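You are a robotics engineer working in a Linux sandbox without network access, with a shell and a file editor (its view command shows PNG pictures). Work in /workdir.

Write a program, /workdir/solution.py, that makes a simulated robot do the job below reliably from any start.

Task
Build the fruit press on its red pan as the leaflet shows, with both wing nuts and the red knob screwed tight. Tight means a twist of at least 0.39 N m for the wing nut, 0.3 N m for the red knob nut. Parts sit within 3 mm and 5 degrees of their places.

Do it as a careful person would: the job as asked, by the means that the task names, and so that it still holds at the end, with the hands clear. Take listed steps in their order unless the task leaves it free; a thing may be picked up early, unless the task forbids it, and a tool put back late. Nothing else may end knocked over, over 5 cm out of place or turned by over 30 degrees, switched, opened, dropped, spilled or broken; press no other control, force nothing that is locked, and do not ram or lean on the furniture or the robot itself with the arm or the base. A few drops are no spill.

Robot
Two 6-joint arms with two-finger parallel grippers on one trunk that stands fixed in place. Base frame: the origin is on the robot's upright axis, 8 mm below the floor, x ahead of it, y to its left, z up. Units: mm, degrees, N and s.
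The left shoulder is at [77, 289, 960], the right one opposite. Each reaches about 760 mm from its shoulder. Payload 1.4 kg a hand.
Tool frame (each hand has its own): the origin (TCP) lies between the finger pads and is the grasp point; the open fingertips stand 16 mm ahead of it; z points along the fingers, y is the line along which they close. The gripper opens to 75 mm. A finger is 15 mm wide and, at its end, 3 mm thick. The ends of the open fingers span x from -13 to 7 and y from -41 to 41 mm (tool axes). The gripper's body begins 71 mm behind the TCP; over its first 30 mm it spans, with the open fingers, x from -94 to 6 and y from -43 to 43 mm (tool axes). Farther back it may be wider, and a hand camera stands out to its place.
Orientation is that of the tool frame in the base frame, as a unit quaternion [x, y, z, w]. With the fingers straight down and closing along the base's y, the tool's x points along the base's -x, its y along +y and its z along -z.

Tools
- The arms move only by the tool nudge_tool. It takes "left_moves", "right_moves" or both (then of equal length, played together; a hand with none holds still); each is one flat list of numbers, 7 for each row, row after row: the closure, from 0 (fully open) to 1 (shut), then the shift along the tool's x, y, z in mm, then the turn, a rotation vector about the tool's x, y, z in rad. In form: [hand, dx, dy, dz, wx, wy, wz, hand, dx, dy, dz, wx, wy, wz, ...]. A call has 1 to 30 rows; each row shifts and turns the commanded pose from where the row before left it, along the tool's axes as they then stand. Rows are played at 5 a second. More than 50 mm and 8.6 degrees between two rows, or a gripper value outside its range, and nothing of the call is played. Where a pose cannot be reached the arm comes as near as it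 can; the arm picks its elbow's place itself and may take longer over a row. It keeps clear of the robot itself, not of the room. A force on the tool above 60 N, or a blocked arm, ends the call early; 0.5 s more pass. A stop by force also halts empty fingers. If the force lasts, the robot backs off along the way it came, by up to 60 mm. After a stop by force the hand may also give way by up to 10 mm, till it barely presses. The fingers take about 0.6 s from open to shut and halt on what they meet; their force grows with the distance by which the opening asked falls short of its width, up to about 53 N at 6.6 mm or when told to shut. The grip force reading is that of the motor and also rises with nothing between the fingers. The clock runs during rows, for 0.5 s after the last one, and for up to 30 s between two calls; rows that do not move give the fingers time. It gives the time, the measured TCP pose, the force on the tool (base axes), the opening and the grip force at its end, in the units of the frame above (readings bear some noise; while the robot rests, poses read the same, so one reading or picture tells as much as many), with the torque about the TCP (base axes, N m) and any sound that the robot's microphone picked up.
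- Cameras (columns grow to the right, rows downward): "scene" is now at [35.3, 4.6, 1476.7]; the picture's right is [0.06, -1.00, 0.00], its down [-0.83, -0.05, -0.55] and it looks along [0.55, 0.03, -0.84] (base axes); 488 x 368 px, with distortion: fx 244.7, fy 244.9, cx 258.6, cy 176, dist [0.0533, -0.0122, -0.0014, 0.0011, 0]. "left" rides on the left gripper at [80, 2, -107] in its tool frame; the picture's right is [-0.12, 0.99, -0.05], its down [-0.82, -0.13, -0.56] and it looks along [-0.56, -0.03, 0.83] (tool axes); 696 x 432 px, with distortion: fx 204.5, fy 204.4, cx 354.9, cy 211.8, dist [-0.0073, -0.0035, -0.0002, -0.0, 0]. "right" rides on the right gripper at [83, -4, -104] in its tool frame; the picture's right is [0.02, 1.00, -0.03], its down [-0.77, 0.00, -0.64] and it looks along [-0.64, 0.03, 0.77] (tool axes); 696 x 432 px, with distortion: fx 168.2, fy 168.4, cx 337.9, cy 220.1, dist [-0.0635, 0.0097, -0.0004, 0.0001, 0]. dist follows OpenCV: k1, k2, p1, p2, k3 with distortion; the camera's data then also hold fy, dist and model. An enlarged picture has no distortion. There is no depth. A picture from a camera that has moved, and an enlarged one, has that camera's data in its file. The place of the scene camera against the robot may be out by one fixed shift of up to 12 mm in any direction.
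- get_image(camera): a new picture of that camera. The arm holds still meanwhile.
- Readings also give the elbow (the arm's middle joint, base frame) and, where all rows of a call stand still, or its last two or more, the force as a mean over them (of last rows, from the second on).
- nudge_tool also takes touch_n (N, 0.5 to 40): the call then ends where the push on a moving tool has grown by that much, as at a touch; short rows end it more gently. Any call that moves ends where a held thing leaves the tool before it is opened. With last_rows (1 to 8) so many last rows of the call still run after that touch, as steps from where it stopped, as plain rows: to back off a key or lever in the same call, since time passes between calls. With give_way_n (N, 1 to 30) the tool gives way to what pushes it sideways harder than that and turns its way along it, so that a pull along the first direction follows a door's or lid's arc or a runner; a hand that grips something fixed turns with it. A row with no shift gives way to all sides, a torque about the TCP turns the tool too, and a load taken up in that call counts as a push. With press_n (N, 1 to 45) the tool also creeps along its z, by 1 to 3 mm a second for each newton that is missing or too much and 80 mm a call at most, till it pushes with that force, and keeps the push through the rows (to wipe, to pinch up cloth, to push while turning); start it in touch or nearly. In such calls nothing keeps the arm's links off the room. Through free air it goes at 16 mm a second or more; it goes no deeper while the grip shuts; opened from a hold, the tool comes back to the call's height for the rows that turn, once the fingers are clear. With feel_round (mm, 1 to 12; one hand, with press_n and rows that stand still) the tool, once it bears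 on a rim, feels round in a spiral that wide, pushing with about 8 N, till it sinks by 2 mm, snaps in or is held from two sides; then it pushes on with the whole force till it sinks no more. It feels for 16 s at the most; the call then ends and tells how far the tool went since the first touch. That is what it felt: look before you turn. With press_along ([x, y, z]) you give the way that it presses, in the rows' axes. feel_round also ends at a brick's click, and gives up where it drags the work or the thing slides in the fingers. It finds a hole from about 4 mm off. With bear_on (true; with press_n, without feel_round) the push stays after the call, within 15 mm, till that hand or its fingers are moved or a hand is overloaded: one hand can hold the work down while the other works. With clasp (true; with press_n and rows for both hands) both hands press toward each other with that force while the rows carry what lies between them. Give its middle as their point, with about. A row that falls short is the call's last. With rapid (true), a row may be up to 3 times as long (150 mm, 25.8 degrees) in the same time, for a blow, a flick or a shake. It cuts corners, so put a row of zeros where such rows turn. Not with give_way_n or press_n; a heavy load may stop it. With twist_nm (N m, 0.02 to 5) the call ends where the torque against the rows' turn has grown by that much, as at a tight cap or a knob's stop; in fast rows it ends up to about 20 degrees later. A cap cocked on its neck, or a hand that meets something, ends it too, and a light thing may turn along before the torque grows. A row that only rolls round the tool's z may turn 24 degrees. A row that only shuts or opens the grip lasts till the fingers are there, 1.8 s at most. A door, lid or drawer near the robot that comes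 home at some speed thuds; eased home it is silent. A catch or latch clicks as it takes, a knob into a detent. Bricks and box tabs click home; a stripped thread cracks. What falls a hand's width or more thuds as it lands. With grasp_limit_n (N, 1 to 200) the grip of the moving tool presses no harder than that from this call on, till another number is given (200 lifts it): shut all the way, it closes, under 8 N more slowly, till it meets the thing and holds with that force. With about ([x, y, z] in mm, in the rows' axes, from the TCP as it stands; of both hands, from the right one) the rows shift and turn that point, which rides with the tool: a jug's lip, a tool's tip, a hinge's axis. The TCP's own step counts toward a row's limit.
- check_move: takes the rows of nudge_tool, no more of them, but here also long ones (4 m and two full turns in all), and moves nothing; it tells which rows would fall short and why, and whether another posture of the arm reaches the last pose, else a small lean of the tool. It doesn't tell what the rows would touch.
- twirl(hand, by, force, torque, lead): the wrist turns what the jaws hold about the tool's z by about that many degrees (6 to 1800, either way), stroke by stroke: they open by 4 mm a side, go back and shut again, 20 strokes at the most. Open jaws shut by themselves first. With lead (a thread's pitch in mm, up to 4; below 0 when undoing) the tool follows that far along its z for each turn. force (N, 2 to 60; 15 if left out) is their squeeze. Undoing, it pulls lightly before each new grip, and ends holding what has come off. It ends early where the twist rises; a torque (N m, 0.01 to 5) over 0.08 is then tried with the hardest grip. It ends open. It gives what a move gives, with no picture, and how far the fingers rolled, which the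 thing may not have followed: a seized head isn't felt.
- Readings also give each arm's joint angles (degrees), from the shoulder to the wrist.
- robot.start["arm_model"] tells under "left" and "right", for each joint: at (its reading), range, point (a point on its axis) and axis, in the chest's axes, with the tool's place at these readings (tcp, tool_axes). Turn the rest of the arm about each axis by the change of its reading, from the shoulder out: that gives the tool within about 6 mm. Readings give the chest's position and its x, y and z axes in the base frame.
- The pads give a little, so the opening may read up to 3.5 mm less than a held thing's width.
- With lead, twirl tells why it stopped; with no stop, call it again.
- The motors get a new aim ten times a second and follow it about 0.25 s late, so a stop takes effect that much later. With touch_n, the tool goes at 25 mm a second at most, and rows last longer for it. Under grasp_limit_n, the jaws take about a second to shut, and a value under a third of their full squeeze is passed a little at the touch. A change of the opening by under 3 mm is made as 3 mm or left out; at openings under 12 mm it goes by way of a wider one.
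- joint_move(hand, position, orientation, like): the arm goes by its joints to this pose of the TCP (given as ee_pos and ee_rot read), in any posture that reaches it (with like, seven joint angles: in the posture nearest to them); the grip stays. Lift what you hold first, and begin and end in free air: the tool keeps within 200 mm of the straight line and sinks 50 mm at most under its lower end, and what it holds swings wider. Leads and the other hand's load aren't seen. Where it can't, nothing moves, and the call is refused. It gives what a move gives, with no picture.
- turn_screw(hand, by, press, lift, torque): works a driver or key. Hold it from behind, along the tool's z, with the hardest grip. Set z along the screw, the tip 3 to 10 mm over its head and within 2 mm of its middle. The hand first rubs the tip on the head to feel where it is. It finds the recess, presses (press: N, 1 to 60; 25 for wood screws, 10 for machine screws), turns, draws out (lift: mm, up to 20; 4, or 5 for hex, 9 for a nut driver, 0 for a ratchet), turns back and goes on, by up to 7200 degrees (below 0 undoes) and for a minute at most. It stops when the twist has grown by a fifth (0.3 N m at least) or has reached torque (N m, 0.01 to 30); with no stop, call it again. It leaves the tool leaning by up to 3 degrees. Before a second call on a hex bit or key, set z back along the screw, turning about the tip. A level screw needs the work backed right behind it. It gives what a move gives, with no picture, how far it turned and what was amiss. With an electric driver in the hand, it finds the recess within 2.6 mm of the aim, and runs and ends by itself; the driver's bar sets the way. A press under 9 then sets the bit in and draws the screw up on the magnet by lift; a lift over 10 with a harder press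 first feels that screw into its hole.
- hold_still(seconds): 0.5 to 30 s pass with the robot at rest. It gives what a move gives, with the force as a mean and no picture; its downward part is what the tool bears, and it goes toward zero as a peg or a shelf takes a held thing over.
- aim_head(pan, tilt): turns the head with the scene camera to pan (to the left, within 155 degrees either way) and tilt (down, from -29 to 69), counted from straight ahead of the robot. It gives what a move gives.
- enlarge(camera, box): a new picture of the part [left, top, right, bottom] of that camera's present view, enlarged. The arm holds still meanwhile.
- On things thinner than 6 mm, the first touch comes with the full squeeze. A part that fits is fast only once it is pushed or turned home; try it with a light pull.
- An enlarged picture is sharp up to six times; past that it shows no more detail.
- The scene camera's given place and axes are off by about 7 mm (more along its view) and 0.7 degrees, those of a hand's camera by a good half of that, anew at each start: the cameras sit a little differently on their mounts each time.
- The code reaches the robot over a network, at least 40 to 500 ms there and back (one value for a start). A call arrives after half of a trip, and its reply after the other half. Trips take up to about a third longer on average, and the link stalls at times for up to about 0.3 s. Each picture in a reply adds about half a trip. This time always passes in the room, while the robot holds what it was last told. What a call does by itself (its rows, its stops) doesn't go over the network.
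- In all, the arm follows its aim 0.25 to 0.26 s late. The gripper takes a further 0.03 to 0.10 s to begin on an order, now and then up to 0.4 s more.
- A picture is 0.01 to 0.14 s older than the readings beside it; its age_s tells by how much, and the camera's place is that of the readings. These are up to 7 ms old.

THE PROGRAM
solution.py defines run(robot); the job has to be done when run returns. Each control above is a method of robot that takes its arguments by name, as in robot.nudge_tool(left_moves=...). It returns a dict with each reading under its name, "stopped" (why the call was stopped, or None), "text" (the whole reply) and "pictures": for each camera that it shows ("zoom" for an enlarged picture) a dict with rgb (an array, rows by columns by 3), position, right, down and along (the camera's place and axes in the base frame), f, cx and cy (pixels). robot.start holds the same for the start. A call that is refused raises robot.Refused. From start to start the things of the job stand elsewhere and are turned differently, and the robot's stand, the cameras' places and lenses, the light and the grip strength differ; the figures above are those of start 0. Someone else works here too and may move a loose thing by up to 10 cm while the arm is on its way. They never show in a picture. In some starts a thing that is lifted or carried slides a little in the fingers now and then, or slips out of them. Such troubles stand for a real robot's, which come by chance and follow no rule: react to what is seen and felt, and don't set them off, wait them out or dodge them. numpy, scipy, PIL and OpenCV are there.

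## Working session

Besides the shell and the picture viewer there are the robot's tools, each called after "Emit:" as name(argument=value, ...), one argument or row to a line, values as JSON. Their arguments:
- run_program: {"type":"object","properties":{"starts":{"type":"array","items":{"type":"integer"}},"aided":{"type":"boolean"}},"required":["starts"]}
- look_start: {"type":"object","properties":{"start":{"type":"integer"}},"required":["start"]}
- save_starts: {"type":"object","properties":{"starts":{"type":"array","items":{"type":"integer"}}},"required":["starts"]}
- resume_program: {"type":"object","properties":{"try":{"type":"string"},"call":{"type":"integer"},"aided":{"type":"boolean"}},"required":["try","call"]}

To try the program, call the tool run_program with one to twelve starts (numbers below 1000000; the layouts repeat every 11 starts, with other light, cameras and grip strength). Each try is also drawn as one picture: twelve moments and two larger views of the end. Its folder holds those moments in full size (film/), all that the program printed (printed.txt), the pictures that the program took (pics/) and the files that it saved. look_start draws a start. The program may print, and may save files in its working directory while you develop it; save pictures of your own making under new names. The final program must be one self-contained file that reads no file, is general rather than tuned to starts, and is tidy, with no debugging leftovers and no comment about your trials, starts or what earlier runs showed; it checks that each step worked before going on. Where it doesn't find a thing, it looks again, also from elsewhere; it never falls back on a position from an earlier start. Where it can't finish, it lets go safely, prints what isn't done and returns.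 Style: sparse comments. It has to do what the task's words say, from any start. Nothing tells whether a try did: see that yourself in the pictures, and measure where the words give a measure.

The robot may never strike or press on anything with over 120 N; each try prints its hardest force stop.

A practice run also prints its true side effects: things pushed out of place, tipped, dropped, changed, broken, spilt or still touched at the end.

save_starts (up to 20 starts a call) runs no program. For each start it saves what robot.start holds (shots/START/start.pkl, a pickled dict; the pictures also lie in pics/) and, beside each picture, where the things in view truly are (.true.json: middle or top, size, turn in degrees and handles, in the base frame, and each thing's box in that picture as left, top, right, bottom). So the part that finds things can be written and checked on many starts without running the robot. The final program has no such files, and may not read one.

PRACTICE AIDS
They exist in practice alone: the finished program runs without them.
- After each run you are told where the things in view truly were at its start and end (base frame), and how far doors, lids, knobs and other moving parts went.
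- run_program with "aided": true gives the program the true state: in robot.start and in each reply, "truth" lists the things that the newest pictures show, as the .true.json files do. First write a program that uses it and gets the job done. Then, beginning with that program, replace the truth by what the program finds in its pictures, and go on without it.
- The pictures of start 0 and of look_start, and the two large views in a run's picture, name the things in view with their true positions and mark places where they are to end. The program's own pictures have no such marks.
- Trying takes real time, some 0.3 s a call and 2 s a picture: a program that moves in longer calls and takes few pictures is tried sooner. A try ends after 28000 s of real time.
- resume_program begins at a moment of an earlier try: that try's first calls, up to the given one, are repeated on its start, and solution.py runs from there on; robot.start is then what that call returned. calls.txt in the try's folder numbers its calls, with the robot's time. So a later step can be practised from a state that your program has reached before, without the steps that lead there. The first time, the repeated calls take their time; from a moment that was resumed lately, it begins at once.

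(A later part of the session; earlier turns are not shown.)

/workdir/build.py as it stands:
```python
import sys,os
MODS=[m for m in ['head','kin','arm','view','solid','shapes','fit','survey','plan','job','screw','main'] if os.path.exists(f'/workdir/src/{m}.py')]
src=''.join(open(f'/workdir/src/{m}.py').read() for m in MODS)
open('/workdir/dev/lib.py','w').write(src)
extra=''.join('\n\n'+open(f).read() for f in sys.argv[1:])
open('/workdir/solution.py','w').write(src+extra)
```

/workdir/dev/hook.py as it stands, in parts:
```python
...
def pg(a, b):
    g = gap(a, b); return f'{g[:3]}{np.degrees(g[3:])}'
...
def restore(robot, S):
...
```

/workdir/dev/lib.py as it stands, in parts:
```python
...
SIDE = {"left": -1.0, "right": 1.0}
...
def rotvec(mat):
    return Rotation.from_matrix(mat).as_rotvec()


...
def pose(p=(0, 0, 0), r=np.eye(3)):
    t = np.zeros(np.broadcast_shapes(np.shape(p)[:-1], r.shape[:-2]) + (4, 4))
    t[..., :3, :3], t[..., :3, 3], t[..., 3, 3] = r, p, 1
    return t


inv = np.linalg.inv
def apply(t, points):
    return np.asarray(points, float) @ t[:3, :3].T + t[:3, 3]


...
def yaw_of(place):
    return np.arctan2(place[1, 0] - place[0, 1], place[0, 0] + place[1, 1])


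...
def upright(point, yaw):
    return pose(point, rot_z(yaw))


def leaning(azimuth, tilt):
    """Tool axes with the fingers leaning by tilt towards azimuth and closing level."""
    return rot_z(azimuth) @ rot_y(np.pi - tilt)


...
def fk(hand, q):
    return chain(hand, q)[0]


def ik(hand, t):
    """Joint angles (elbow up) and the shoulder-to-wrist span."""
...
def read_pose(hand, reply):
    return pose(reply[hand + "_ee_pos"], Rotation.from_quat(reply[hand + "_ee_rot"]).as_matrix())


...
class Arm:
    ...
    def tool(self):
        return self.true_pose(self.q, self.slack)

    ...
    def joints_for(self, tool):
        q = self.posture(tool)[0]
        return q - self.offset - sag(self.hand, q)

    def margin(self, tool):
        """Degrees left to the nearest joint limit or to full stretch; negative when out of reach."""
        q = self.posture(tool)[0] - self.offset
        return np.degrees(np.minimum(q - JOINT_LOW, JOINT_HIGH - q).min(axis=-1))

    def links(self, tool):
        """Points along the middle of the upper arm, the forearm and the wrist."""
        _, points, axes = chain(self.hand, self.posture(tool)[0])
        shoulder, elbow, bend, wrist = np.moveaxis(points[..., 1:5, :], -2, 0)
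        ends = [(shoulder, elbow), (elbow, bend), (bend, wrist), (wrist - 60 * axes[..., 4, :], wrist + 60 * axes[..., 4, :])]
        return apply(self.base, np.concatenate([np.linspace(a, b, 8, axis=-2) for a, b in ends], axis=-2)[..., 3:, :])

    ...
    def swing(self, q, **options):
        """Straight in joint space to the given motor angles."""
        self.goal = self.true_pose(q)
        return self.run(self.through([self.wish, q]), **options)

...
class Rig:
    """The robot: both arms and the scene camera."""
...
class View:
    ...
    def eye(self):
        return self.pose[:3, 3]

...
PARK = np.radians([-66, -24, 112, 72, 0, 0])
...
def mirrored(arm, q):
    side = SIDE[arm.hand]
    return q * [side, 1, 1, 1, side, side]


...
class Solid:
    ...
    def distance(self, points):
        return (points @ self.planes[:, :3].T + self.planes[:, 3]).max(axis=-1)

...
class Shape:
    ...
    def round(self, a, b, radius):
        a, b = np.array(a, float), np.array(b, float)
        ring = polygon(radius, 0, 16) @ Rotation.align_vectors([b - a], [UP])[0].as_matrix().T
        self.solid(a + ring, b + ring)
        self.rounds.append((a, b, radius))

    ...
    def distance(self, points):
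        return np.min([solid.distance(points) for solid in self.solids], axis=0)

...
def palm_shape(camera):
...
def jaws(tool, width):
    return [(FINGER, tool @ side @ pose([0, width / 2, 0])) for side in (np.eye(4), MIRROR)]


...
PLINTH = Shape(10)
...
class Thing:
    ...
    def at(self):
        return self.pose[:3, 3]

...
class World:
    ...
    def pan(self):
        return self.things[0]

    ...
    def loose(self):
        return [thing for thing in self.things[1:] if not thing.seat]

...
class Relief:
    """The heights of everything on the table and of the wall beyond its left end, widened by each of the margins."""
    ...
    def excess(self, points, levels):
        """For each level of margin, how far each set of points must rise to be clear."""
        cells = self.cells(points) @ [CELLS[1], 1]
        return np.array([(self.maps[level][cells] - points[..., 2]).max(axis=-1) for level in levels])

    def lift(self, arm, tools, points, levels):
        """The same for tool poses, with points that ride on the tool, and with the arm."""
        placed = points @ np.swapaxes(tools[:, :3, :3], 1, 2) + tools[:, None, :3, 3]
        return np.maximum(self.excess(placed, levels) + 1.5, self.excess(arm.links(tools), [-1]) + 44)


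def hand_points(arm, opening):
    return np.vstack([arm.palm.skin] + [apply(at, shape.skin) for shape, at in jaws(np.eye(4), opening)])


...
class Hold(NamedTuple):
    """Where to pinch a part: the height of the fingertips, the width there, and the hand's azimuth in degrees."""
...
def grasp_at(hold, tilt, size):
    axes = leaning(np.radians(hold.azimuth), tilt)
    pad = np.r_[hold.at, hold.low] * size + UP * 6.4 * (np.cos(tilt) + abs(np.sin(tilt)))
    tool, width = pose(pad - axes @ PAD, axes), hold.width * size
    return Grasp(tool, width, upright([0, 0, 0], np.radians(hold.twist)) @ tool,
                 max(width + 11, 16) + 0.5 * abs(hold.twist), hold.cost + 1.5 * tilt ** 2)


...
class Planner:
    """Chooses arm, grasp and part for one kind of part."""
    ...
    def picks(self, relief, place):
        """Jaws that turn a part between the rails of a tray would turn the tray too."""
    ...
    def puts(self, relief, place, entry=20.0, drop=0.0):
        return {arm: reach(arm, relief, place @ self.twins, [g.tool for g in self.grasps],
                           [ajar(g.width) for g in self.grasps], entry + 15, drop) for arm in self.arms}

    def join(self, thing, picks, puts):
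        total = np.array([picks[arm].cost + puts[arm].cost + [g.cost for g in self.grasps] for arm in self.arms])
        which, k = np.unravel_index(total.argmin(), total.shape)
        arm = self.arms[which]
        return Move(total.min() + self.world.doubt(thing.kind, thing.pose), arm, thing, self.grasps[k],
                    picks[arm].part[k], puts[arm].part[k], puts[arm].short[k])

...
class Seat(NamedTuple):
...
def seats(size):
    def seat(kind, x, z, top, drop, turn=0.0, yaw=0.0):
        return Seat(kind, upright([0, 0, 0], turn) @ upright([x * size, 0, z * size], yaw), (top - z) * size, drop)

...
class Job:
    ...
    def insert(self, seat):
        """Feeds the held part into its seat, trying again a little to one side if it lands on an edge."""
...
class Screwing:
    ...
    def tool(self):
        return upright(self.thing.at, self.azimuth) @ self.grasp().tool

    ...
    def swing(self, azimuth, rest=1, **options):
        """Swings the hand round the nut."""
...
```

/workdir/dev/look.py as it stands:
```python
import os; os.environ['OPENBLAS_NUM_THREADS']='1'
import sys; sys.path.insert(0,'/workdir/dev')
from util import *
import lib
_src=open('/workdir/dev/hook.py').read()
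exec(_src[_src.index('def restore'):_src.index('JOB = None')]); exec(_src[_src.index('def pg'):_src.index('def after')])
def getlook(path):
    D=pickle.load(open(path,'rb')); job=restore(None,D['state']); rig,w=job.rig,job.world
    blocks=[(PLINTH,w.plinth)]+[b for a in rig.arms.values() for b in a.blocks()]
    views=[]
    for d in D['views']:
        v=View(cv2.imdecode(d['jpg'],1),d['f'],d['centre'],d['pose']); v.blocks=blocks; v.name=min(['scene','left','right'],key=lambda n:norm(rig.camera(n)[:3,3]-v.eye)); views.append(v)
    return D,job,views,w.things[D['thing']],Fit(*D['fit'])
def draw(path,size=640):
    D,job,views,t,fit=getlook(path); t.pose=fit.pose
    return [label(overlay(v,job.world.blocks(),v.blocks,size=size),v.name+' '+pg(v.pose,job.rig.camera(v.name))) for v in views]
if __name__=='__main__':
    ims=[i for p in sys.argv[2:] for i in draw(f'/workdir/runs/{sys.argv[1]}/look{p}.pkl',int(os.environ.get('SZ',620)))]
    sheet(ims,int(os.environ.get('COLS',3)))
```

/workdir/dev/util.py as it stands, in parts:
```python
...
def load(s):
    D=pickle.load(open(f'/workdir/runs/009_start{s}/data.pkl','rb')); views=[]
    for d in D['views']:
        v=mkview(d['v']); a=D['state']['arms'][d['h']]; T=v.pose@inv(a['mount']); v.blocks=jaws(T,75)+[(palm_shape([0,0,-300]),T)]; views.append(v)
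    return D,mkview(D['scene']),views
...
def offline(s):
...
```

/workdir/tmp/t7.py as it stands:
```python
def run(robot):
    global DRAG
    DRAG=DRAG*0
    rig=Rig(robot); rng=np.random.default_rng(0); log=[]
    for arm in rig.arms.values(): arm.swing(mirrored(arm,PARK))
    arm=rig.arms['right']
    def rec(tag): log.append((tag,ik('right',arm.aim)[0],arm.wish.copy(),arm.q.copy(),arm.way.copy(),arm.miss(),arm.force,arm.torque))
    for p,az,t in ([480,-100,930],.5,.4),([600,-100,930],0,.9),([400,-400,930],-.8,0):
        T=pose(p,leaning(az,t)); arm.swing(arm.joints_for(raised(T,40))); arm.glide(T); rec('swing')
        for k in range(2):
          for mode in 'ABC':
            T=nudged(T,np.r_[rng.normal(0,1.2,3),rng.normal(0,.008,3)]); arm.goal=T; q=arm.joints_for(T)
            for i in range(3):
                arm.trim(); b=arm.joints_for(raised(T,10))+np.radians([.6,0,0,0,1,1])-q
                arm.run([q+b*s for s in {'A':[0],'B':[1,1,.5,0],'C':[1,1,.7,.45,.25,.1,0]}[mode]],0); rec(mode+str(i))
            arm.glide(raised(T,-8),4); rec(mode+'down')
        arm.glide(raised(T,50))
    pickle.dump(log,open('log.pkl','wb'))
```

View /workdir/runs/031_start12/film.png

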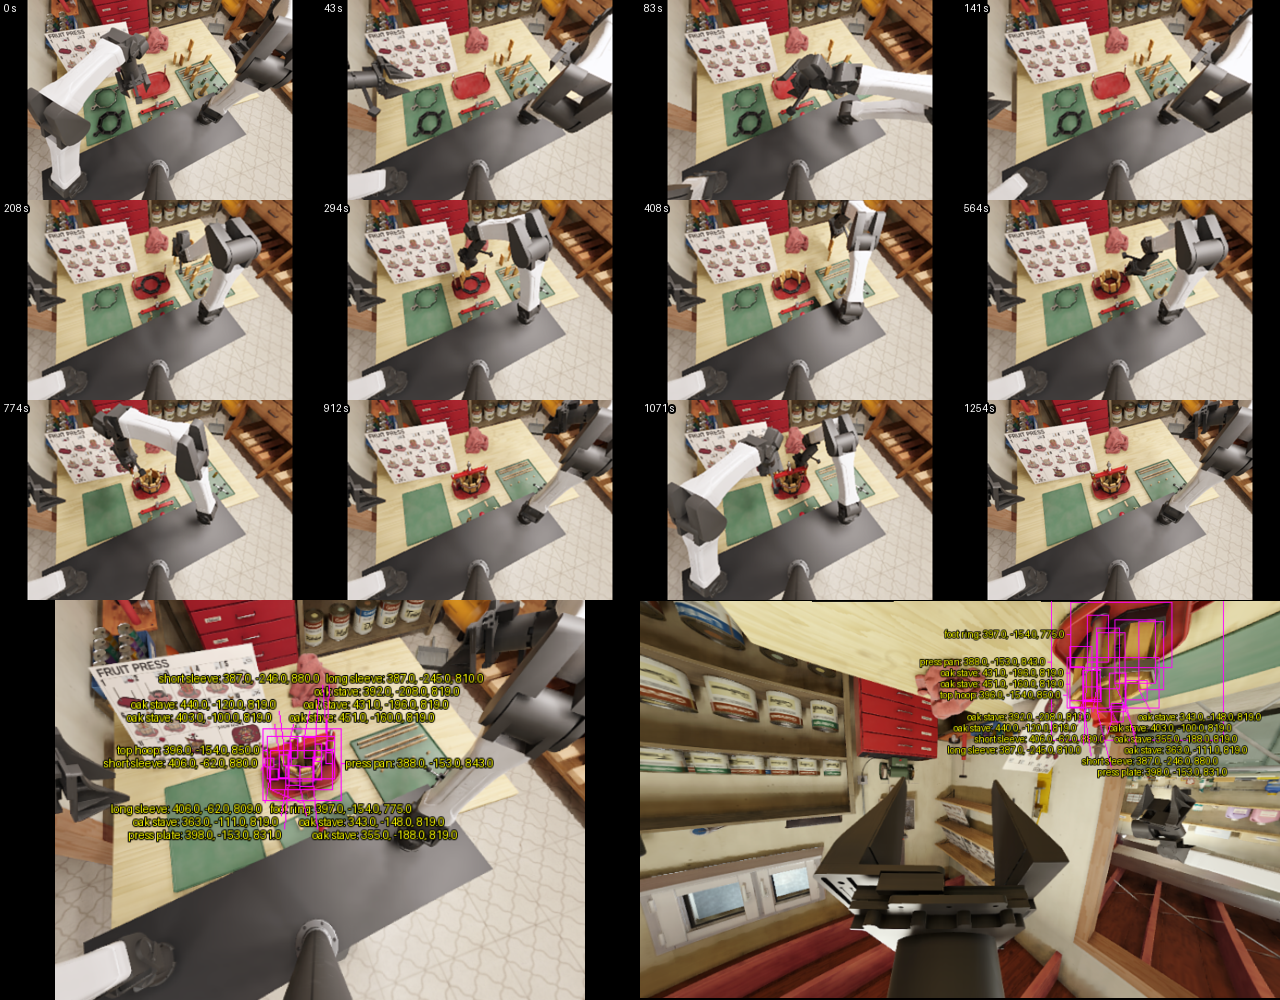

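```bash
cd /workdir && COLS=4 SZ=480 python3 dev/look.py 031_start12 537_stand 457_stand && cat > tmp/d2.py <<'EOF'
import sys; sys.path.insert(0,'/workdir/dev')
from look import *
for run,n in ('031_start12',460),('031_start11',121),('031_start11',148),('031_start12',514):
    job=restore(None,pickle.load(open(f'runs/{run}/state{n}.pkl','rb'))); w=job.world; m=job.last; arm=m.arm
    print(run,n,arm.hand,'goal',arm.goal[:3,3],'miss',pg(arm.goal,arm.tool()),'F',arm.force,'w',arm.width,'plinth',w.plinth[:3,3],'table',w.table)
    print('  q',np.degrees(arm.q),'wish-q',np.degrees(arm.wish-arm.q),'bias',np.degrees(arm.bias),'tool z',arm.goal[:3,2])
    print('  lift',Relief(w,m.thing,m.thing.pose).lift(arm,arm.tool()[None],hand_points(arm,arm.width),range(6)).ravel())
    P=apply(arm.tool(),hand_points(arm,arm.width)); d=PLINTH.distance(apply(inv(w.plinth),P)); print('  plinth dist',d.min(),P[d.argmin()],hand_points(arm,arm.width)[d.argmin()])
    print('  near',sorted([(round(float(t.shape.distance(apply(inv(t.pose),P)).min()),1),t.kind,t is m.thing) for t in w.things])[:3])
EOF
python3 tmp/d2.py
```

```text
031_start12 460 right goal [ 231.4 -132.4  777.7] miss [-4.7 -4.  -7.6][-0.9  0.8  0.1] F [-2.  -2.6 12.8] w 43.0 plinth [154.1  -0.3 851.4] table 743.3091514221093
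  q [ 45.1   7.  143.1  13.7 -11.  -39.9] wish-q [ 0.2  1.3  0.8 -1.   0.1  0.1] bias [ 0.2  0.9  0.4 -1.4  0.2  0.2] tool z [ 0.   0.3 -1. ]
  lift [-11.5 -11.5 -11.5 -11.5 -11.5 -11.2]
  plinth dist 27.899319156888623 [ 181.9 -148.3  850.6] [  5.5  51.5 -70. ]
  near [(0.1, 'beam', True), (17.9, 'knob', False), (22.5, 'hoop', False)]
031_start11 121 left goal [ 452.5 -122.2  853.8] miss [-1.5  2.1 -5.8][ 0.6  0.6 -0.3] F [0.2 0.1 0.3] w 42.8 plinth [150.5  -0.1 857.3] table 749.5073723791531
  q [-51.   61.   43.4  46.8 -26.2 -39. ] wish-q [ 0.2  0.2  0.6 -0.1  0.3  0.3] bias [ 0.1  0.4 -1.1  0.4 -0.   0.2] tool z [ 0.6 -0.  -0.8]
  lift [-31.2 -27.  -27.  -21.4 -18.5  -7.4]
  plinth dist 136.51570827974692 [ 286.  -117.7  897.1] [ 108.6   -4.4 -133.6]
  near [(3.6, 'stave', True), (15.0, 'plate', False), (45.9, 'long sleeve', False)]
031_start11 148 left goal [ 452.3 -121.8  853.5] miss [ 1.2 -1.1  6.8][-0.3 -0.3 -0.2] F [ 0.8 -0.6 -1. ] w 42.8 plinth [150.5  -0.1 857.3] table 749.5073723791531
  q [-51.1  63.1  41.6  49.2 -27.4 -41.8] wish-q [ 0.1 -0.3 -0.9  0.6  0.1  0.3] bias [ 0.1  0.3  0.8 -0.7  0.   0.3] tool z [ 0.6 -0.  -0.8]
  lift [-17.5 -14.2 -12.8  -8.5  -5.6   5.7]
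  plinth dist 134.00014154461277 [ 283.6 -122.3  887. ] [ 108.6   -4.4 -133.6]
  near [(4.5, 'stave', True), (9.7, 'plate', False), (47.5, 'long sleeve', False)]
031_start12 514 left goal [188.3 -54.5 838.6] miss [ 0.1 -0.2 -0.3][-0. -0. -0.] F [-0.3 -0.1  0.2] w 55.1 plinth [154.1  -0.3 851.4] table 743.3091514221093
  q [-55.5  33.2  97.   57.9  46.1 100.5] wish-q [-0.1  0.   0.  -0.1 -0.   0. ] bias [0. 0. 0. 0. 0. 0.] tool z [-0.6 -0.3 -0.7]
  lift [-65.5 -61.2 -54.3  20.1  25.6  29. ]
  plinth dist 6.57968930307851 [160.9 -33.3 832.7] [ -7.  -30.6  15.5]
  near [(52.7, 'nut', True), (55.6, 'hoop', False), (56.0, 'beam', False)]
```

View /workdir/tmp/a.png

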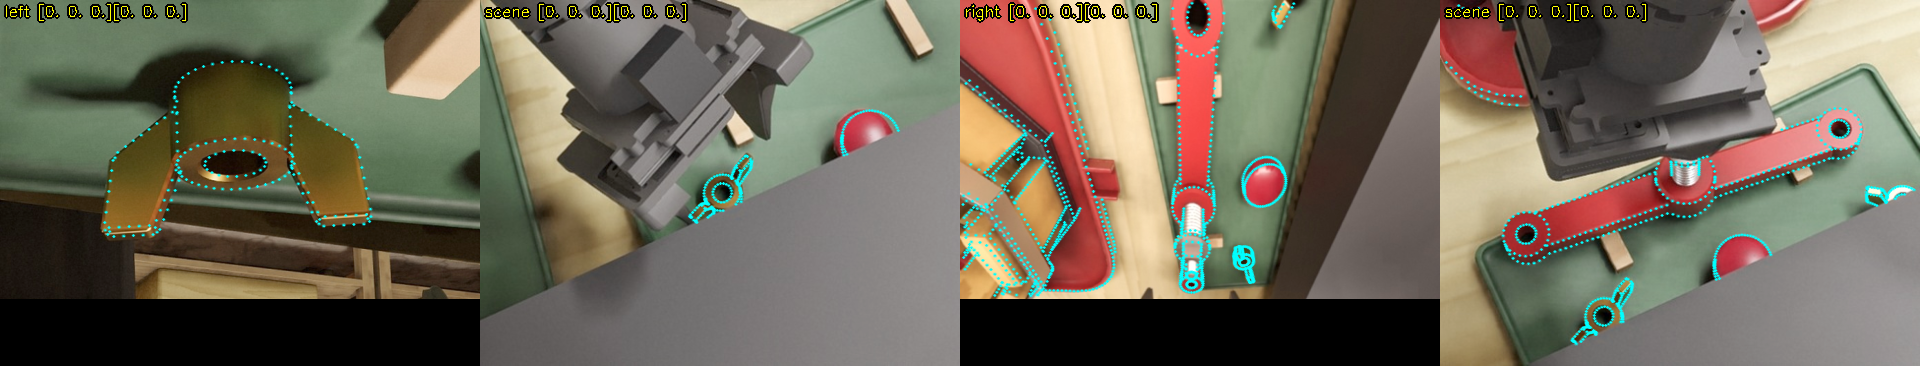

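```bash
cd /workdir && cat > tmp/d3.py <<'EOF'
import sys; sys.path.insert(0,'/workdir/dev')
from look import *
job=restore(None,pickle.load(open(f'runs/031_start12/state514.pkl','rb'))); w=job.world; arm=job.last.arm
P=apply(fk(arm.hand,arm.q),hand_points(arm,arm.width)); print('nominal',P[P[:,0].argmin()])
job=restore(None,pickle.load(open(f'runs/031_start12/state624.pkl','rb'))); w=job.world
for t in w.loose(): print(t.kind,t.at,np.degrees(yaw_of(t.pose)))
t=[t for t in w.loose() if t.kind=='nut'][0]; seat=[s for s in seats(w.size)[7] if not any(o.seat and np.allclose(o.seat.place,s.place) for o in w.things)][0]
Pl=Planner(job.rig,w,'nut'); picks=Pl.picks(Relief(w,t,t.pose),t.pose); puts=Pl.puts(Relief(w),w.pan.pose@seat.place,seat.entry,seat.drop)
for a in picks:
    print(a.hand,[(k,round(float(c),1)) for k,c in enumerate(picks[a].cost) if c<99],np.isfinite(puts[a].cost).sum())
rel=Relief(w,t,t.pose); rel2=None
for a in picks:
  print(a.hand)
  for tilt in range(-30,76,15):
    out=''
    for az in range(0,360,15):
        T=upright(t.at,np.radians(az))@grasp_at(Hold(3,18.8),np.radians(tilt),w.size).tool
        m=a.margin(T); l=rel.lift(a,T[None],hand_points(a,30),range(5)).ravel()
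        out+='  . ' if m<3 else ' %d%s '%((l<0).sum(),'L' if rel.excess(a.links(T[None]),[-1])[0,0]+44>0 else ' ')
    print('%4d'%tilt,out)
print('    ',''.join('%3d '%a for a in range(0,360,15)))
for s in range(11):
    rig,w=offline(s); print(s,w.plinth[0,3],[(t.kind,t.at[:2].round().tolist(),round(np.degrees(yaw_of(t.pose))%180)) for t in w.things if t.kind in('nut','knob','beam')])
EOF
python3 tmp/d3.py
```

```text
nominal [146.5 -25.6 956.7]
knob [ 176.8 -138.3  749. ] 0.21847208272701885
handle [ 176.6 -550.1  747.8] 22.106197545902724
nut [ 172.1 -235.4  747.5] 55.16269196538414
left [] 8
right [] 70
left
 -30   .   .  0L   .   .   .   .   .   .   .   .  0L   .   .   .   .   .   .   .   .   .   .   .   . 
 -15   .   .  0    .   .   .   .   .   .   .   .  0    .   .   .   .   .   .   .   .   .   .   .   . 
   0   .   .   .   .   .   .   .   .   .   .   .  0    .   .   .   .   .   .   .   .   .   .   .   . 
  15   .   .   .   .   .   .   .   .   .   .   .   .   .   .   .   .   .  0   0   0   0   0    .   . 
  30   .   .   .   .   .   .   .   .   .   .   .   .   .   .  0   0   0   0   0   0   0   0   0   0  
  45  0    .   .   .   .   .   .   .   .   .   .   .   .   .  0   0   0   0L  0L  0L  0L  0L  0L  0  
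  60   .   .   .   .   .   .   .   .   .   .   .   .   .   .  0L  0   0   0L  0L  0L  0L  0L  0L  0L 
  75   .   .   .   .   .   .   .   .   .   .   .   .   .   .  0L  0L  0L  0L  0L  0L  0L  0L  0L  0L 
right
 -30  0L  0L  0L  0L  0   0   0L  0L  0L  0L   .   .   .   .   .   .   .   .   .  0   0   0   0   0L 
 -15  0L  0L  0L  0   0   0   0   0   0    .   .   .   .   .   .   .   .   .   .   .  0   0   0   3  
   0  4   0   0   0   0   0   0    .   .   .   .   .   .   .   .   .   .   .   .   .   .   .  0   0  
  15   .   .   .   .   .   .   .   .   .   .   .   .   .   .   .   .   .   .   .   .   .   .   .   . 
  30   .   .   .   .   .   .   .   .   .   .   .   .   .   .   .   .   .   .   .   .   .   .   .   . 
  45   .   .   .   .   .   .   .   .   .   .   .   .   .   .   .   .   .   .   .   .   .   .   .   . 
  60   .   .   .   .   .   .   .   .   .   .   .   .   .   .   .   .   .   .   .   .   .   .   .   . 
  75   .   .   .   .   .   .   .   .   .   .   .   .   .   .   .   .   .   .   .   .   .   .   .   . 
       0  15  30  45  60  75  90 105 120 135 150 165 180 195 210 225 240 255 270 285 300 315 330 345 
0 154.8 [('beam', [373.0, 51.0], 97), ('knob', [306.0, 42.0], 14), ('nut', [301.0, 135.0], 7), ('nut', [313.0, -7.0], 88)]
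1 154.1 [('beam', [231.0, -128.0], 85), ('knob', [177.0, -136.0], 180), ('nut', [173.0, -234.0], 56), ('nut', [184.0, -57.0], 115)]
2 155.4 [('beam', [338.0, -143.0], 90), ('knob', [282.0, -138.0], 168), ('nut', [295.0, -190.0], 126), ('nut', [275.0, -74.0], 107)]
3 147.9 [('beam', [383.0, 93.0], 77), ('knob', [316.0, 104.0], 13), ('nut', [322.0, 167.0], 119), ('nut', [324.0, 31.0], 60)]
4 158.3 [('beam', [271.0, -77.0], 95), ('knob', [227.0, -71.0], 4), ('nut', [217.0, -7.0], 123), ('nut', [241.0, -152.0], 117)]
5 156.9 [('beam', [316.0, -133.0], 82), ('knob', [267.0, -124.0], 164), ('nut', [250.0, -190.0], 99), ('nut', [276.0, -44.0], 73)]
6 154.3 [('beam', [276.0, -100.0], 101), ('knob', [203.0, -146.0], 11), ('nut', [234.0, -202.0], 70), ('nut', [207.0, -22.0], 84)]
7 153.2 [('beam', [361.0, 107.0], 100), ('knob', [315.0, 119.0], 12), ('nut', [307.0, 202.0], 118), ('nut', [310.0, 33.0], 174)]
8 160.5 [('beam', [370.0, 113.0], 89), ('knob', [309.0, 88.0], 167), ('nut', [304.0, 199.0], 109), ('nut', [311.0, 19.0], 114)]
9 163.1 [('beam', [304.0, 95.0], 87), ('knob', [248.0, 87.0], 13), ('nut', [260.0, 177.0], 128), ('nut', [259.0, 19.0], 93)]
10 162.6 [('beam', [396.0, 127.0], 94), ('knob', [328.0, 99.0], 0), ('nut', [328.0, 172.0], 127), ('nut', [346.0, 21.0], 109)]
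```

```bash
cd /workdir && cat > tmp/t20.py <<'EOF'
import re,pickle
def run(robot):
    rig=Rig(robot); out=[]
    print({j: (d['range'] if isinstance(d,dict) else d) for j,d in enumerate(robot.start['arm_model']['right']['joints'])} if 'joints' in robot.start['arm_model']['right'] else robot.start['arm_model']['right'].keys())
    def test(hand,p,az,tilt,way,op,step=3):
        arm=rig.arms[hand]; T=[pose(np.array(p)+k*step*np.array(way),leaning(np.radians(az),np.radians(tilt))) for k in range(28)]
        last=read_pose(hand,robot.start); rows=[]
        for t in [pose([300,p[1],980],T[0][:3,:3])]+T:
            s=inv(last)@t; rows+=[1-op/75,*s[:3,3],*rotvec(s[:3,:3])]; last=t
        try: r=robot.check_move(**{hand+'_moves':[float(x) for x in rows]})['text']
        except robot.Refused as e: r='REF '+str(e)
        out.append((hand,p,az,tilt,way,op,T,r,arm.mount))
        if len(out)<3: print(r[:700])
    for z in 745,765,785,805,830: test('right',[215,-130,z],0,0,[-1,0,0],30)
    for z in 745,765,785: test('right',[205,-130,z],0,-20,[-1,0,0],30)
    for az,tilt in (0,0),(0,-10),(0,-20),(-15,-15),(20,-15),(40,-20),(-40,-20),(40,-30): test('right',[225,-235,765],az,tilt,[-1,0,0],40)
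    for op in 10,55:
        for z in 760,775,790,805,835: test('left',[225,-55,z],-150,45,[-1,0,0],op)
    test('right',[120,-50,930],60,0,[0,0,-1],30); test('left',[120,50,930],-60,0,[0,0,-1],30); test('right',[185,-130,810],0,0,[0,0,-1],30)
    pickle.dump(out,open('out.pkl','wb'))
EOF
python3 build.py tmp/t20.py
```

```text
(no output)
```

Emit:
run_program(
  starts=[12],
  aided=true,
)

```text
start 12: the program ran to its end; ended at 5 s after 29 calls; force stops 0; side effects: none; picture: runs/032_start12/film.png
truly, at the start (base frame, mm): press pan middle [388.0, -153.0, 843.0], turned -96.0 degrees; foot ring middle [273.0, 156.0, 763.0], turned 109.0 degrees; oak stave middle [315.0, -414.0, 802.0], turned 111.0 degrees; oak stave middle [347.0, -454.0, 802.0], turned 88.0 degrees; oak stave middle [375.0, -408.0, 802.0], turned -84.0 degrees; oak stave middle [473.0, -420.0, 797.0], turned 176.0 degrees; oak stave middle [505.0, -385.0, 797.0], turned -22.0 degrees; oak stave middle [489.0, -494.0, 797.0], turned -38.0 degrees; oak stave middle [561.0, -546.0, 797.0], turned 179.0 degrees; oak stave middle [399.0, -572.0, 802.0], turned 88.0 degrees; long sleeve middle [268.0, -537.0, 785.0], turned -71.0 degrees; short sleeve middle [273.0, -384.0, 776.0], turned 15.0 degrees; long sleeve middle [270.0, -469.0, 785.0], turned -151.0 degrees; short sleeve middle [283.0, -568.0, 776.0], turned -139.0 degrees; top hoop middle [433.0, 137.0, 763.0], turned -67.0 degrees; press plate middle [207.0, -411.0, 818.0], turned 163.0 degrees
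truly, at the end (base frame, mm): press pan middle [388.0, -153.0, 843.0], turned -96.0 degrees; foot ring middle [273.0, 156.0, 763.0], turned 109.0 degrees; oak stave middle [315.0, -414.0, 802.0], turned 111.0 degrees; oak stave middle [347.0, -454.0, 802.0], turned 88.0 degrees; oak stave middle [375.0, -408.0, 802.0], turned -84.0 degrees; oak stave middle [473.0, -420.0, 797.0], turned 176.0 degrees; oak stave middle [505.0, -385.0, 797.0], turned -22.0 degrees; oak stave middle [489.0, -494.0, 797.0], turned -38.0 degrees; oak stave middle [561.0, -546.0, 797.0], turned 179.0 degrees; oak stave middle [399.0, -572.0, 802.0], turned 88.0 degrees; long sleeve middle [268.0, -537.0, 785.0], turned -71.0 degrees; short sleeve middle [273.0, -384.0, 776.0], turned 15.0 degrees; long sleeve middle [270.0, -469.0, 785.0], turned -151.0 degrees; short sleeve middle [283.0, -568.0, 776.0], turned -139.0 degrees; top hoop middle [433.0, 137.0, 763.0], turned -67.0 degrees; press plate middle [207.0, -411.0, 818.0], turned 163.0 degrees
dict_keys(['at', 'range', 'point', 'axis', 'slides', 'tcp', 'tool_axes'])
right hand would fall short: row 1, 2, 3, 4, 5, 6, 7, 8, 9, 10, 11, 12, 13, 14, 15, 16, 17, 18, 19, 20, 21, 22, 23, 24, 25, 26, 27, 28, 29 (row 1: the arm would meet the other arm; short by 51.0 mm and 0.0 degrees; no clear posture reaches the last pose from here)
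right hand would fall short: row 1, 2, 3, 4, 5, 6, 7, 8, 9, 10, 11, 12, 13, 14, 15, 16, 17, 18, 19, 20, 21, 22, 23, 24, 25, 26, 27, 28, 29 (row 1: the arm would meet the other arm; short by 51.0 mm and 0.0 degrees; no clear posture reaches the last pose from here)
```

```bash
cd /workdir && sed -n '/^TOUR\|^PARK/,/^def features/p' src/view.py | head -60; python3 - <<'EOF'
import pickle
S=pickle.load(open('/workdir/shots/1/start.pkl','rb')); print(S['arm_model']['right']['range'])
EOF
```

```text
PARK = np.radians([-66, -24, 112, 72, 0, 0])
CALIBRATION = np.radians([
    [-29, -22, 97, 71, -7, -61], [-2, 31, 57, 79, -27, -102], [46, 1, 113, 63, 45, -83], [51, 30, 77, 72, 53, -83],
    [43, -9, 124, 16, 34, -76], [10, -39, 116, 65, 22, -51], [49, -41, 140, 28, 15, 101], [44, 27, 48, 79, 19, 91],
    [6, 2, 105, 49, -51, 32], [-10, 12, 104, 61, -57, 108], [-15, 12, 103, 77, -45, 72]])


def mirrored(arm, q):
    side = SIDE[arm.hand]
    return q * [side, 1, 1, 1, side, side]


def tour(rig):
    """Pictures from many postures high over the table; leaves both arms parked."""
    shots = []
    for arm in rig.arms.values():
        arm.swing(mirrored(arm, PARK))
    for arm in rig.arms.values():
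        for q in CALIBRATION:
            arm.swing(mirrored(arm, q), rest=2)
            picture = rig.robot.get_image(camera=arm.hand)["pictures"][arm.hand]
            shots.append((arm, arm.q, arm.slack, View.of(picture, camera_pose(picture))))
        arm.swing(mirrored(arm, PARK))
    return shots
[[-148.0, 173.0], [-88.0, 118.0], [0.0, 0.0], [2.0, 175.0], [-88.0, 88.0], [2.0, 178.0], [-118.0, 118.0]]
```

```bash
cd /workdir && python3 - <<'EOF'
s=open('tmp/t20.py').read()
a=s.index("    print({j"); b=s.index("    def test")
s=s[:a]+"    for arm in rig.arms.values(): arm.swing(mirrored(arm,PARK))\n"+s[b:]
s=s.replace("last=read_pose(hand,robot.start)","last=arm.aim").replace("[pose([300,p[1],980],T[0][:3,:3])]","[pose([330,-200*SIDE[hand],960],leaning(0,0)),pose([300,p[1],900],T[0][:3,:3])]").replace("if len(out)<3: print(r[:700])","")
open('tmp/t20.py','w').write(s)
EOF
python3 build.py tmp/t20.py
```

```text
(no output)
```

Emit:
run_program(
  starts=[12],
  aided=true,
)

```text
start 12: the program ran to its end; ended at 14 s after 31 calls; force stops 0; side effects: none; picture: runs/033_start12/film.png
truly, at the start (base frame, mm): press pan middle [388.0, -153.0, 843.0], turned -96.0 degrees; foot ring middle [273.0, 156.0, 763.0], turned 109.0 degrees; oak stave middle [315.0, -414.0, 802.0], turned 111.0 degrees; oak stave middle [347.0, -454.0, 802.0], turned 88.0 degrees; oak stave middle [375.0, -408.0, 802.0], turned -84.0 degrees; oak stave middle [473.0, -420.0, 797.0], turned 176.0 degrees; oak stave middle [505.0, -385.0, 797.0], turned -22.0 degrees; oak stave middle [489.0, -494.0, 797.0], turned -38.0 degrees; oak stave middle [561.0, -546.0, 797.0], turned 179.0 degrees; oak stave middle [399.0, -572.0, 802.0], turned 88.0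 degrees; long sleeve middle [268.0, -537.0, 785.0], turned -71.0 degrees; short sleeve middle [273.0, -384.0, 776.0], turned 15.0 degrees; long sleeve middle [270.0, -469.0, 785.0], turned -151.0 degrees; short sleeve middle [283.0, -568.0, 776.0], turned -139.0 degrees; top hoop middle [433.0, 137.0, 763.0], turned -67.0 degrees; press plate middle [207.0, -411.0, 818.0], turned 163.0 degrees
truly, at the end (base frame, mm): press pan middle [388.0, -153.0, 843.0], turned -96.0 degrees; foot ring middle [273.0, 156.0, 763.0], turned 109.0 degrees; oak stave middle [315.0, -414.0, 802.0], turned 111.0 degrees; oak stave middle [347.0, -454.0, 802.0], turned 88.0 degrees; oak stave middle [375.0, -408.0, 802.0], turned -84.0 degrees; oak stave middle [473.0, -420.0, 797.0], turned 176.0 degrees; oak stave middle [505.0, -385.0, 797.0], turned -22.0 degrees; oak stave middle [489.0, -494.0, 797.0], turned -38.0 degrees; oak stave middle [561.0, -546.0, 797.0], turned 179.0 degrees; oak stave middle [399.0, -572.0, 802.0], turned 88.0 degrees; long sleeve middle [268.0, -537.0, 785.0], turned -71.0 degrees; short sleeve middle [273.0, -384.0, 776.0], turned 15.0 degrees; long sleeve middle [270.0, -469.0, 785.0], turned -151.0 degrees; short sleeve middle [283.0, -568.0, 776.0], turned -139.0 degrees; top hoop middle [433.0, 137.0, 763.0], turned -67.0 degrees; press plate middle [207.0, -411.0, 818.0], turned 163.0 degrees
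```

```bash
cd /workdir && cat > tmp/d4.py <<'EOF'
import sys,re; sys.path.insert(0,'/workdir/dev')
from look import *
for hand,p,az,tilt,way,op,T,r,mount in pickle.load(open('runs/033_start12/out.pkl','rb')):
    m=re.search(r'\(row (\d+): (.*?); short by (\S+) mm and (\S+)',r)
    if not m: print(hand,p,az,tilt,op,r[:80]); continue
    k=int(m.group(1))-3; s=''
    if k>=0:
        t=T[k].copy(); t[:3,3]-=np.array(way)*float(m.group(3))
        H=np.vstack([palm_shape(mount[:3,3]).skin]+[apply(at,sh.skin) for sh,at in jaws(np.eye(4),op)]); P=apply(t,H); d=PLINTH.distance(P-[154,0,857]); i=d.argmin()
        s=f'tcp {t[:3,3]} d {d.min():.1f} at {P[i]} tool {H[i]} q {np.degrees(ik(hand,t)[0]).round()}'
    print(hand[0],p,az,tilt,op,k,m.group(2)[-22:],m.group(3),s)
EOF
python3 tmp/d4.py
```

```text
r [215, -130, 745] 0 0 30 0  meet the robot's body 10.0 tcp [ 225. -130.  745.] d -11.0 at [ 138.3 -147.6  846. ] tool [  86.7  -17.6 -101. ] q [ 39.  26. 136.  19.   0.  39.]
r [215, -130, 765] 0 0 30 16  meet the robot's body 4.0 tcp [ 171. -130.  765.] d 9.0 at [ 104.3 -147.6  866. ] tool [  66.7  -17.6 -101. ] q [ 48.  15. 145.  20.   0.  48.]
r [215, -130, 785] 0 0 30 16  meet the robot's body 4.0 tcp [ 171. -130.  785.] d 11.0 at [ 165.  -170.2  841. ] tool [  6.  -40.2 -56. ] q [ 48.  11. 143.  26.   0.  48.]
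r [215, -130, 805] 0 0 30 16  meet the robot's body 4.0 tcp [ 171. -130.  805.] d 11.0 at [ 165.  -170.2  861. ] tool [  6.  -40.2 -56. ] q [ 48.   7. 142.  32.   0.  48.]
r [215, -130, 830] 0 0 30 16  meet the robot's body 4.0 tcp [ 171. -130.  830.] d 11.5 at [ 165.5 -115.   830. ] tool [ 5.5 15.   0. ] q [ 48.   2. 139.  39.   0.  48.]
r [205, -130, 745] 0 -20 30 19  meet the robot's body 4.0 tcp [ 152. -130.  745.] d 5.7 at [ 123.9 -147.6  862.7] tool [  66.7  -17.6 -101. ] q [ 42.  32. 135.  28. -13.  40.]
r [205, -130, 765] 0 -20 30 17  meet the robot's body 6.0 tcp [ 160. -130.  765.] d 8.9 at [ 162.6 -114.5  788.1] tool [  5.5  15.5 -22.6] q [ 41.  29. 133.  34. -13.  39.]
r [205, -130, 785] 0 -20 30 14  meet the robot's body 4.0 tcp [ 167. -130.  785.] d 8.7 at [ 162.7 -115.   789.4] tool [ 5.5 15.  -2.7] q [ 40.  26. 131.  39. -13.  38.]
r [225, -235, 765] 0 0 40 11  meet the robot's body 5.0 tcp [ 197. -235.  765.] d 9.0 at [ 130.3 -252.6  866. ] tool [  66.7  -17.6 -101. ] q [ 20.   9. 153.  18.   0.  20.]
r [225, -235, 765] 0 -10 40 21  meet the robot's body 4.0 tcp [ 166. -235.  765.] d 10.5 at [ 164.5 -214.5  788.2] tool [  5.5  20.5 -22.6] q [ 20.  14. 152.  24.  -3.  20.]
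r [225, -235, 765] 0 -20 40 23  meet the robot's body 4.0 tcp [ 160. -235.  765.] d 8.9 at [ 162.6 -214.5  788.1] tool [  5.5  20.5 -22.6] q [ 18.  23. 145.  31.  -6.  17.]
r [225, -235, 765] -15 -15 40 18  meet the robot's body 5.0 tcp [ 176. -235.  765.] d 13.4 at [ 167.1 -265.5  783.6] tool [  5.5 -31.8 -17.8] q [ 12.  19. 148.  27.  -7.  26.]
r [225, -235, 765] 20 -15 40 17  meet the robot's body 6.0 tcp [ 180. -235.  765.] d 14.5 at [ 168.5 -205.4  783.6] tool [  5.5  31.8 -17.8] q [ 25.  22. 143.  31.  -1.   5.]
r [225, -235, 765] 40 -20 40 12  meet the robot's body 6.0 tcp [ 195. -235.  765.] d 18.5 at [ 172.5 -188.6  815.7] tool [  5.5  50.  -52. ] q [ 31.  28. 135.  36.   3.  -8.]
r [225, -235, 765] -40 -20 40 12  meet the robot's body 6.0 tcp [ 195. -235.  765.] d 18.5 at [ 172.5 -281.4  815.7] tool [  5.5 -50.  -52. ] q [  1.  22. 146.  28. -13.  39.]
r [225, -235, 765] 40 -30 40 13  meet the robot's body 4.0 tcp [ 190. -235.  765.] d 18.7 at [ 172.7 -208.   783.1] tool [  5.5  31.8 -17.8] q [ 33.  37. 128.  45.   4.  -6.]
l [225, -55, 760] -150 45 10 4  meet the robot's body 3.0 tcp [216. -55. 760.] d 16.1 at [170.1 -30.7 866.8] tool [-95. -44. -56.] q [-53.  45. 100.  42.  45.  99.]
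l [225, -55, 775] -150 45 10 7  meet the robot's body 4.0 tcp [208. -55. 775.] d 16.2 at [170.2 -26.  872.5] tool [-81.8 -44.  -56. ] q [-54.  42. 101.  42.  45.  98.]
l [225, -55, 790] -150 45 10 9  meet the robot's body 5.0 tcp [203. -55. 790.] d 21.3 at [175.3 -48.2 877.9] tool [-76.7 -19.7 -47.6] q [-55.  39. 102.  44.  45.  97.]
l [225, -55, 805] -150 45 10 10  meet the robot's body 5.0 tcp [200. -55. 805.] d 24.9 at [178.9 -48.5 879.3] tool [-63.2 -16.2 -41.9] q [-55.  37. 102.  46.  45.  96.]
l [225, -55, 835] -150 45 10 11  meet the robot's body 6.0 tcp [198. -55. 835.] d 26.2 at [180.2 -56.  829. ] tool [-7.  -8.  15.5] q [-56.  33. 100.  51.  45.  96.]
l [225, -55, 760] -150 45 55 4  meet the robot's body 3.0 tcp [216. -55. 760.] d 10.1 at [164.1 -30.1 866.1] tool [-98.  -47.5 -52. ] q [-53.  45. 100.  42.  45.  99.]
l [225, -55, 775] -150 45 55 7  meet the robot's body 4.0 tcp [208. -55. 775.] d 12.1 at [166.1 -30.  867.1] tool [-82.  -42.6 -48.3] q [-54.  42. 101.  42.  45.  98.]
l [225, -55, 790] -150 45 55 9  meet the robot's body 5.0 tcp [203. -55. 790.] d 14.5 at [168.5 -22.1 871.5] tool [-67.2 -45.7 -48.1] q [-55.  39. 102.  44.  45.  97.]
l [225, -55, 805] -150 45 55 10  meet the robot's body 5.0 tcp [200. -55. 805.] d 15.3 at [169.3 -30.8 872.2] tool [-57.8 -36.3 -37.3] q [-55.  37. 102.  46.  45.  96.]
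l [225, -55, 835] -150 45 55 11  meet the robot's body 6.0 tcp [198. -55. 835.] d 15.0 at [169.  -36.5 829. ] tool [ -7.  -30.5  15.5] q [-56.  33. 100.  51.  45.  96.]
r [120, -50, 930] 60 0 30 20  meet the robot's body 6.0 tcp [120. -50. 876.] d 3.5 at [110.5 -36.4 860.5] tool [-7.  15.  15.5] q [ 74.  11. 117.  52.   0.  14.]
l [120, 50, 930] -60 0 30 19  meet the robot's body 3.0 tcp [120.  50. 876.] d 3.5 at [136.5  51.4 860.5] tool [-7.  15.  15.5] q [-74.  11. 117.  52.  -0. -14.]
r [185, -130, 810] 0 0 30 20  meet the robot's body 4.0 tcp [ 185. -130.  754.] d -2.0 at [ 118.3 -147.6  855. ] tool [  66.7  -17.6 -101. ] q [ 45.  19. 143.  18.   0.  45.]
```

```bash
cd /workdir && sed -n '509,515p' runs/031_start12/calls.txt; grep -h "out of reach" runs/*/log.txt | cut -c1-260 | head; cat > tmp/d5.py <<'EOF'
import sys,re,glob; sys.path.insert(0,'/workdir/dev')
from look import *
job=restore(None,pickle.load(open(f'runs/031_start12/state514.pkl','rb'))); arm=job.last.arm
print(fk(arm.hand,arm.q)[:3,3])
for r in sorted(glob.glob('runs/0[23]*')):
    S=sorted(glob.glob(r+'/state*.pkl'))
    if not S or r<'runs/027': continue
    job=restore(None,pickle.load(open(S[0],'rb'))); o=[]
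    for h,T in ('right',pose([172,-235,765],leaning(0,-.26))),('left',pose([184,-55,765],leaning(-2.6,.78))),('left',pose([184,-55,765],leaning(-1.5,.4))):
        a=job.rig.arms[h]; o.append(fk(h,a.joints_for(T))[:3,3]-T[:3,3])
    print(r,job.world.plinth[:3,3],round(job.world.table),*o)
EOF
python3 tmp/d5.py; cat src/solid.py | sed -n 1,157p | grep -n "def \|class "
```

```text
509 904.9 s enlarge
510 912.4 s nudge_tool
511 913.8 s nudge_tool
512 915.1 s nudge_tool
513 919.7 s nudge_tool
514 920.6 s joint_move
515 925.4 s nudge_tool
 713  1625  1265   !! nudge_tool None ['left hand out of reach, approached as far as the arm can: row 4 (row 4: the arm would meet the other arm; short by 3.0 mm and 0.0 degrees)']
 715  1628  1266   !! nudge_tool None ['left hand out of reach, approached as far as the arm can: row 1 (row 1: the arm would meet the other arm; short by 9.0 mm and 0.0 degrees)']
 724  1656  1339   !! nudge_tool None ['left hand out of reach, approached as far as the arm can: row 20 (row 20: the arm would meet the other arm; short by 4.0 mm and 3.0 degrees)']
 802  1843  2072   !! nudge_tool None ["left hand out of reach, approached as far as the arm can: row 2 (row 2: the arm can't take that pose from this posture; short by 5.0 mm and 2.0 degrees)"]
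 803  1844  2079   !! nudge_tool stopped in row 2 (left hand): the torque grew by the amount asked; the commanded pose is now the measured one ['left hand out of reach, approached as far as the arm can: row 2 (row 2: joint 4 at its end (1 is at the shoulder); 
 513   920  1165   !! nudge_tool None ["left hand out of reach, approached as far as the arm can: row 19 (row 19: the arm would meet the robot's body; short by 4.0 mm and 0.0 degrees)"]
[194.  -53.7 849.4]
runs/027_start3 [147.7  -0.9 848.1] 724 [13.7  5.7  6.3] [  6.8 -10.1  14.6] [  4.4 -14.7  18.2]
runs/027_start5 [156.9  -0.7 852.7] 726 [ 5.2 -1.7  8.2] [ 0.4 -4.2  8.9] [-0.1 -7.3 12. ]
runs/027_start6 [154.2  -0.6 859.4] 729 [ 4.5  9.4 -2.2] [10.   1.1  0.5] [12.1  1.8  0.1]
runs/027_start8 [160.4   0.3 855. ] 746 [-0.3 -5.8  3.4] [-0.5 -5.1  8.9] [-1.2 -4.8  5.1]
runs/029_start14 [146.   -0.3 863.2] 739 [14.9  5.9 -8. ] [  9.1 -10.4  -0.7] [  6.8 -14.8   3. ]
runs/029_start16 [156.9  -0.1 858.4] 732 [ 4.3 -1.7  2.4] [-0.4 -5.2  2.9] [-1.2 -8.6  6.1]
runs/029_start17 [154.6  -0.5 857.9] 745 [ 4.8 10.2 -0.7] [9.2 2.3 1.8] [11.4  3.1  1.3]
runs/029_start19 [158.1  -0.2 855. ] 746 [ 4.2 -2.6  2.8] [ 2.6 -1.7  8.8] [ 1.8 -1.5  5. ]
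runs/031_start11 [150.5  -0.1 857.3] 750 [11.8  3.8 -1.2] [10.7 -7.   4.5] [11.4 -6.1  4.2]
runs/031_start12 [154.1  -0.3 851.4] 743 [7.3 8.1 4.3] [ 5.  -0.2 10.8] [ 3.3 -2.5  9.9]
runs/031_start20 [161.5  -0.2 851.7] 745 [ 2.3 -5.5  8.1] [-6.7 -8.3 14.2] [ -9.2 -11.2  13.6]
runs/031_start21 [160.7  -0.1 858.8] 753 [ 1.8 -4.8  3.7] [-4.5 -3.6  4.7] [-6.8 -7.9  5.2]
3:def polygon(radius, z, sides=24, at=(0, 0), phase=0.0):
8:def octagon(apothem, z):
12:def oblong(x0, x1, y0, y1, z):
16:def square(half, z):
20:def turned(points, angle):
24:def between(a, b, count):
28:class Solid:
31:    def __init__(self, *corners):
39:    def distance(self, points):
42:    def hides(self, points, eye, grow):
48:    def skin(self, step):
59:class Shape:
62:    def __init__(self, step=3.0):
67:    def solid(self, *corners):
70:    def mark(self, points, tangents):
74:    def lines(self, starts, ends):
78:    def loops(self, *loops):
82:    def circle(self, radius, z, at=(0, 0)):
86:    def prism(self, bottom, top):
91:    def round(self, a, b, radius):
97:    def post(self, radius, z0, z1, at=(0, 0), bore=0):
104:    def scaled(self, size):
111:    def add(self, other, place):
117:    def corners(self):
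121:    def skin(self):
125:    def core(self):
128:    def distance(self, points):
132:    def balls(self):
135:    def outline(self, eye):
148:    def hides(self, points, eye, grow):
```

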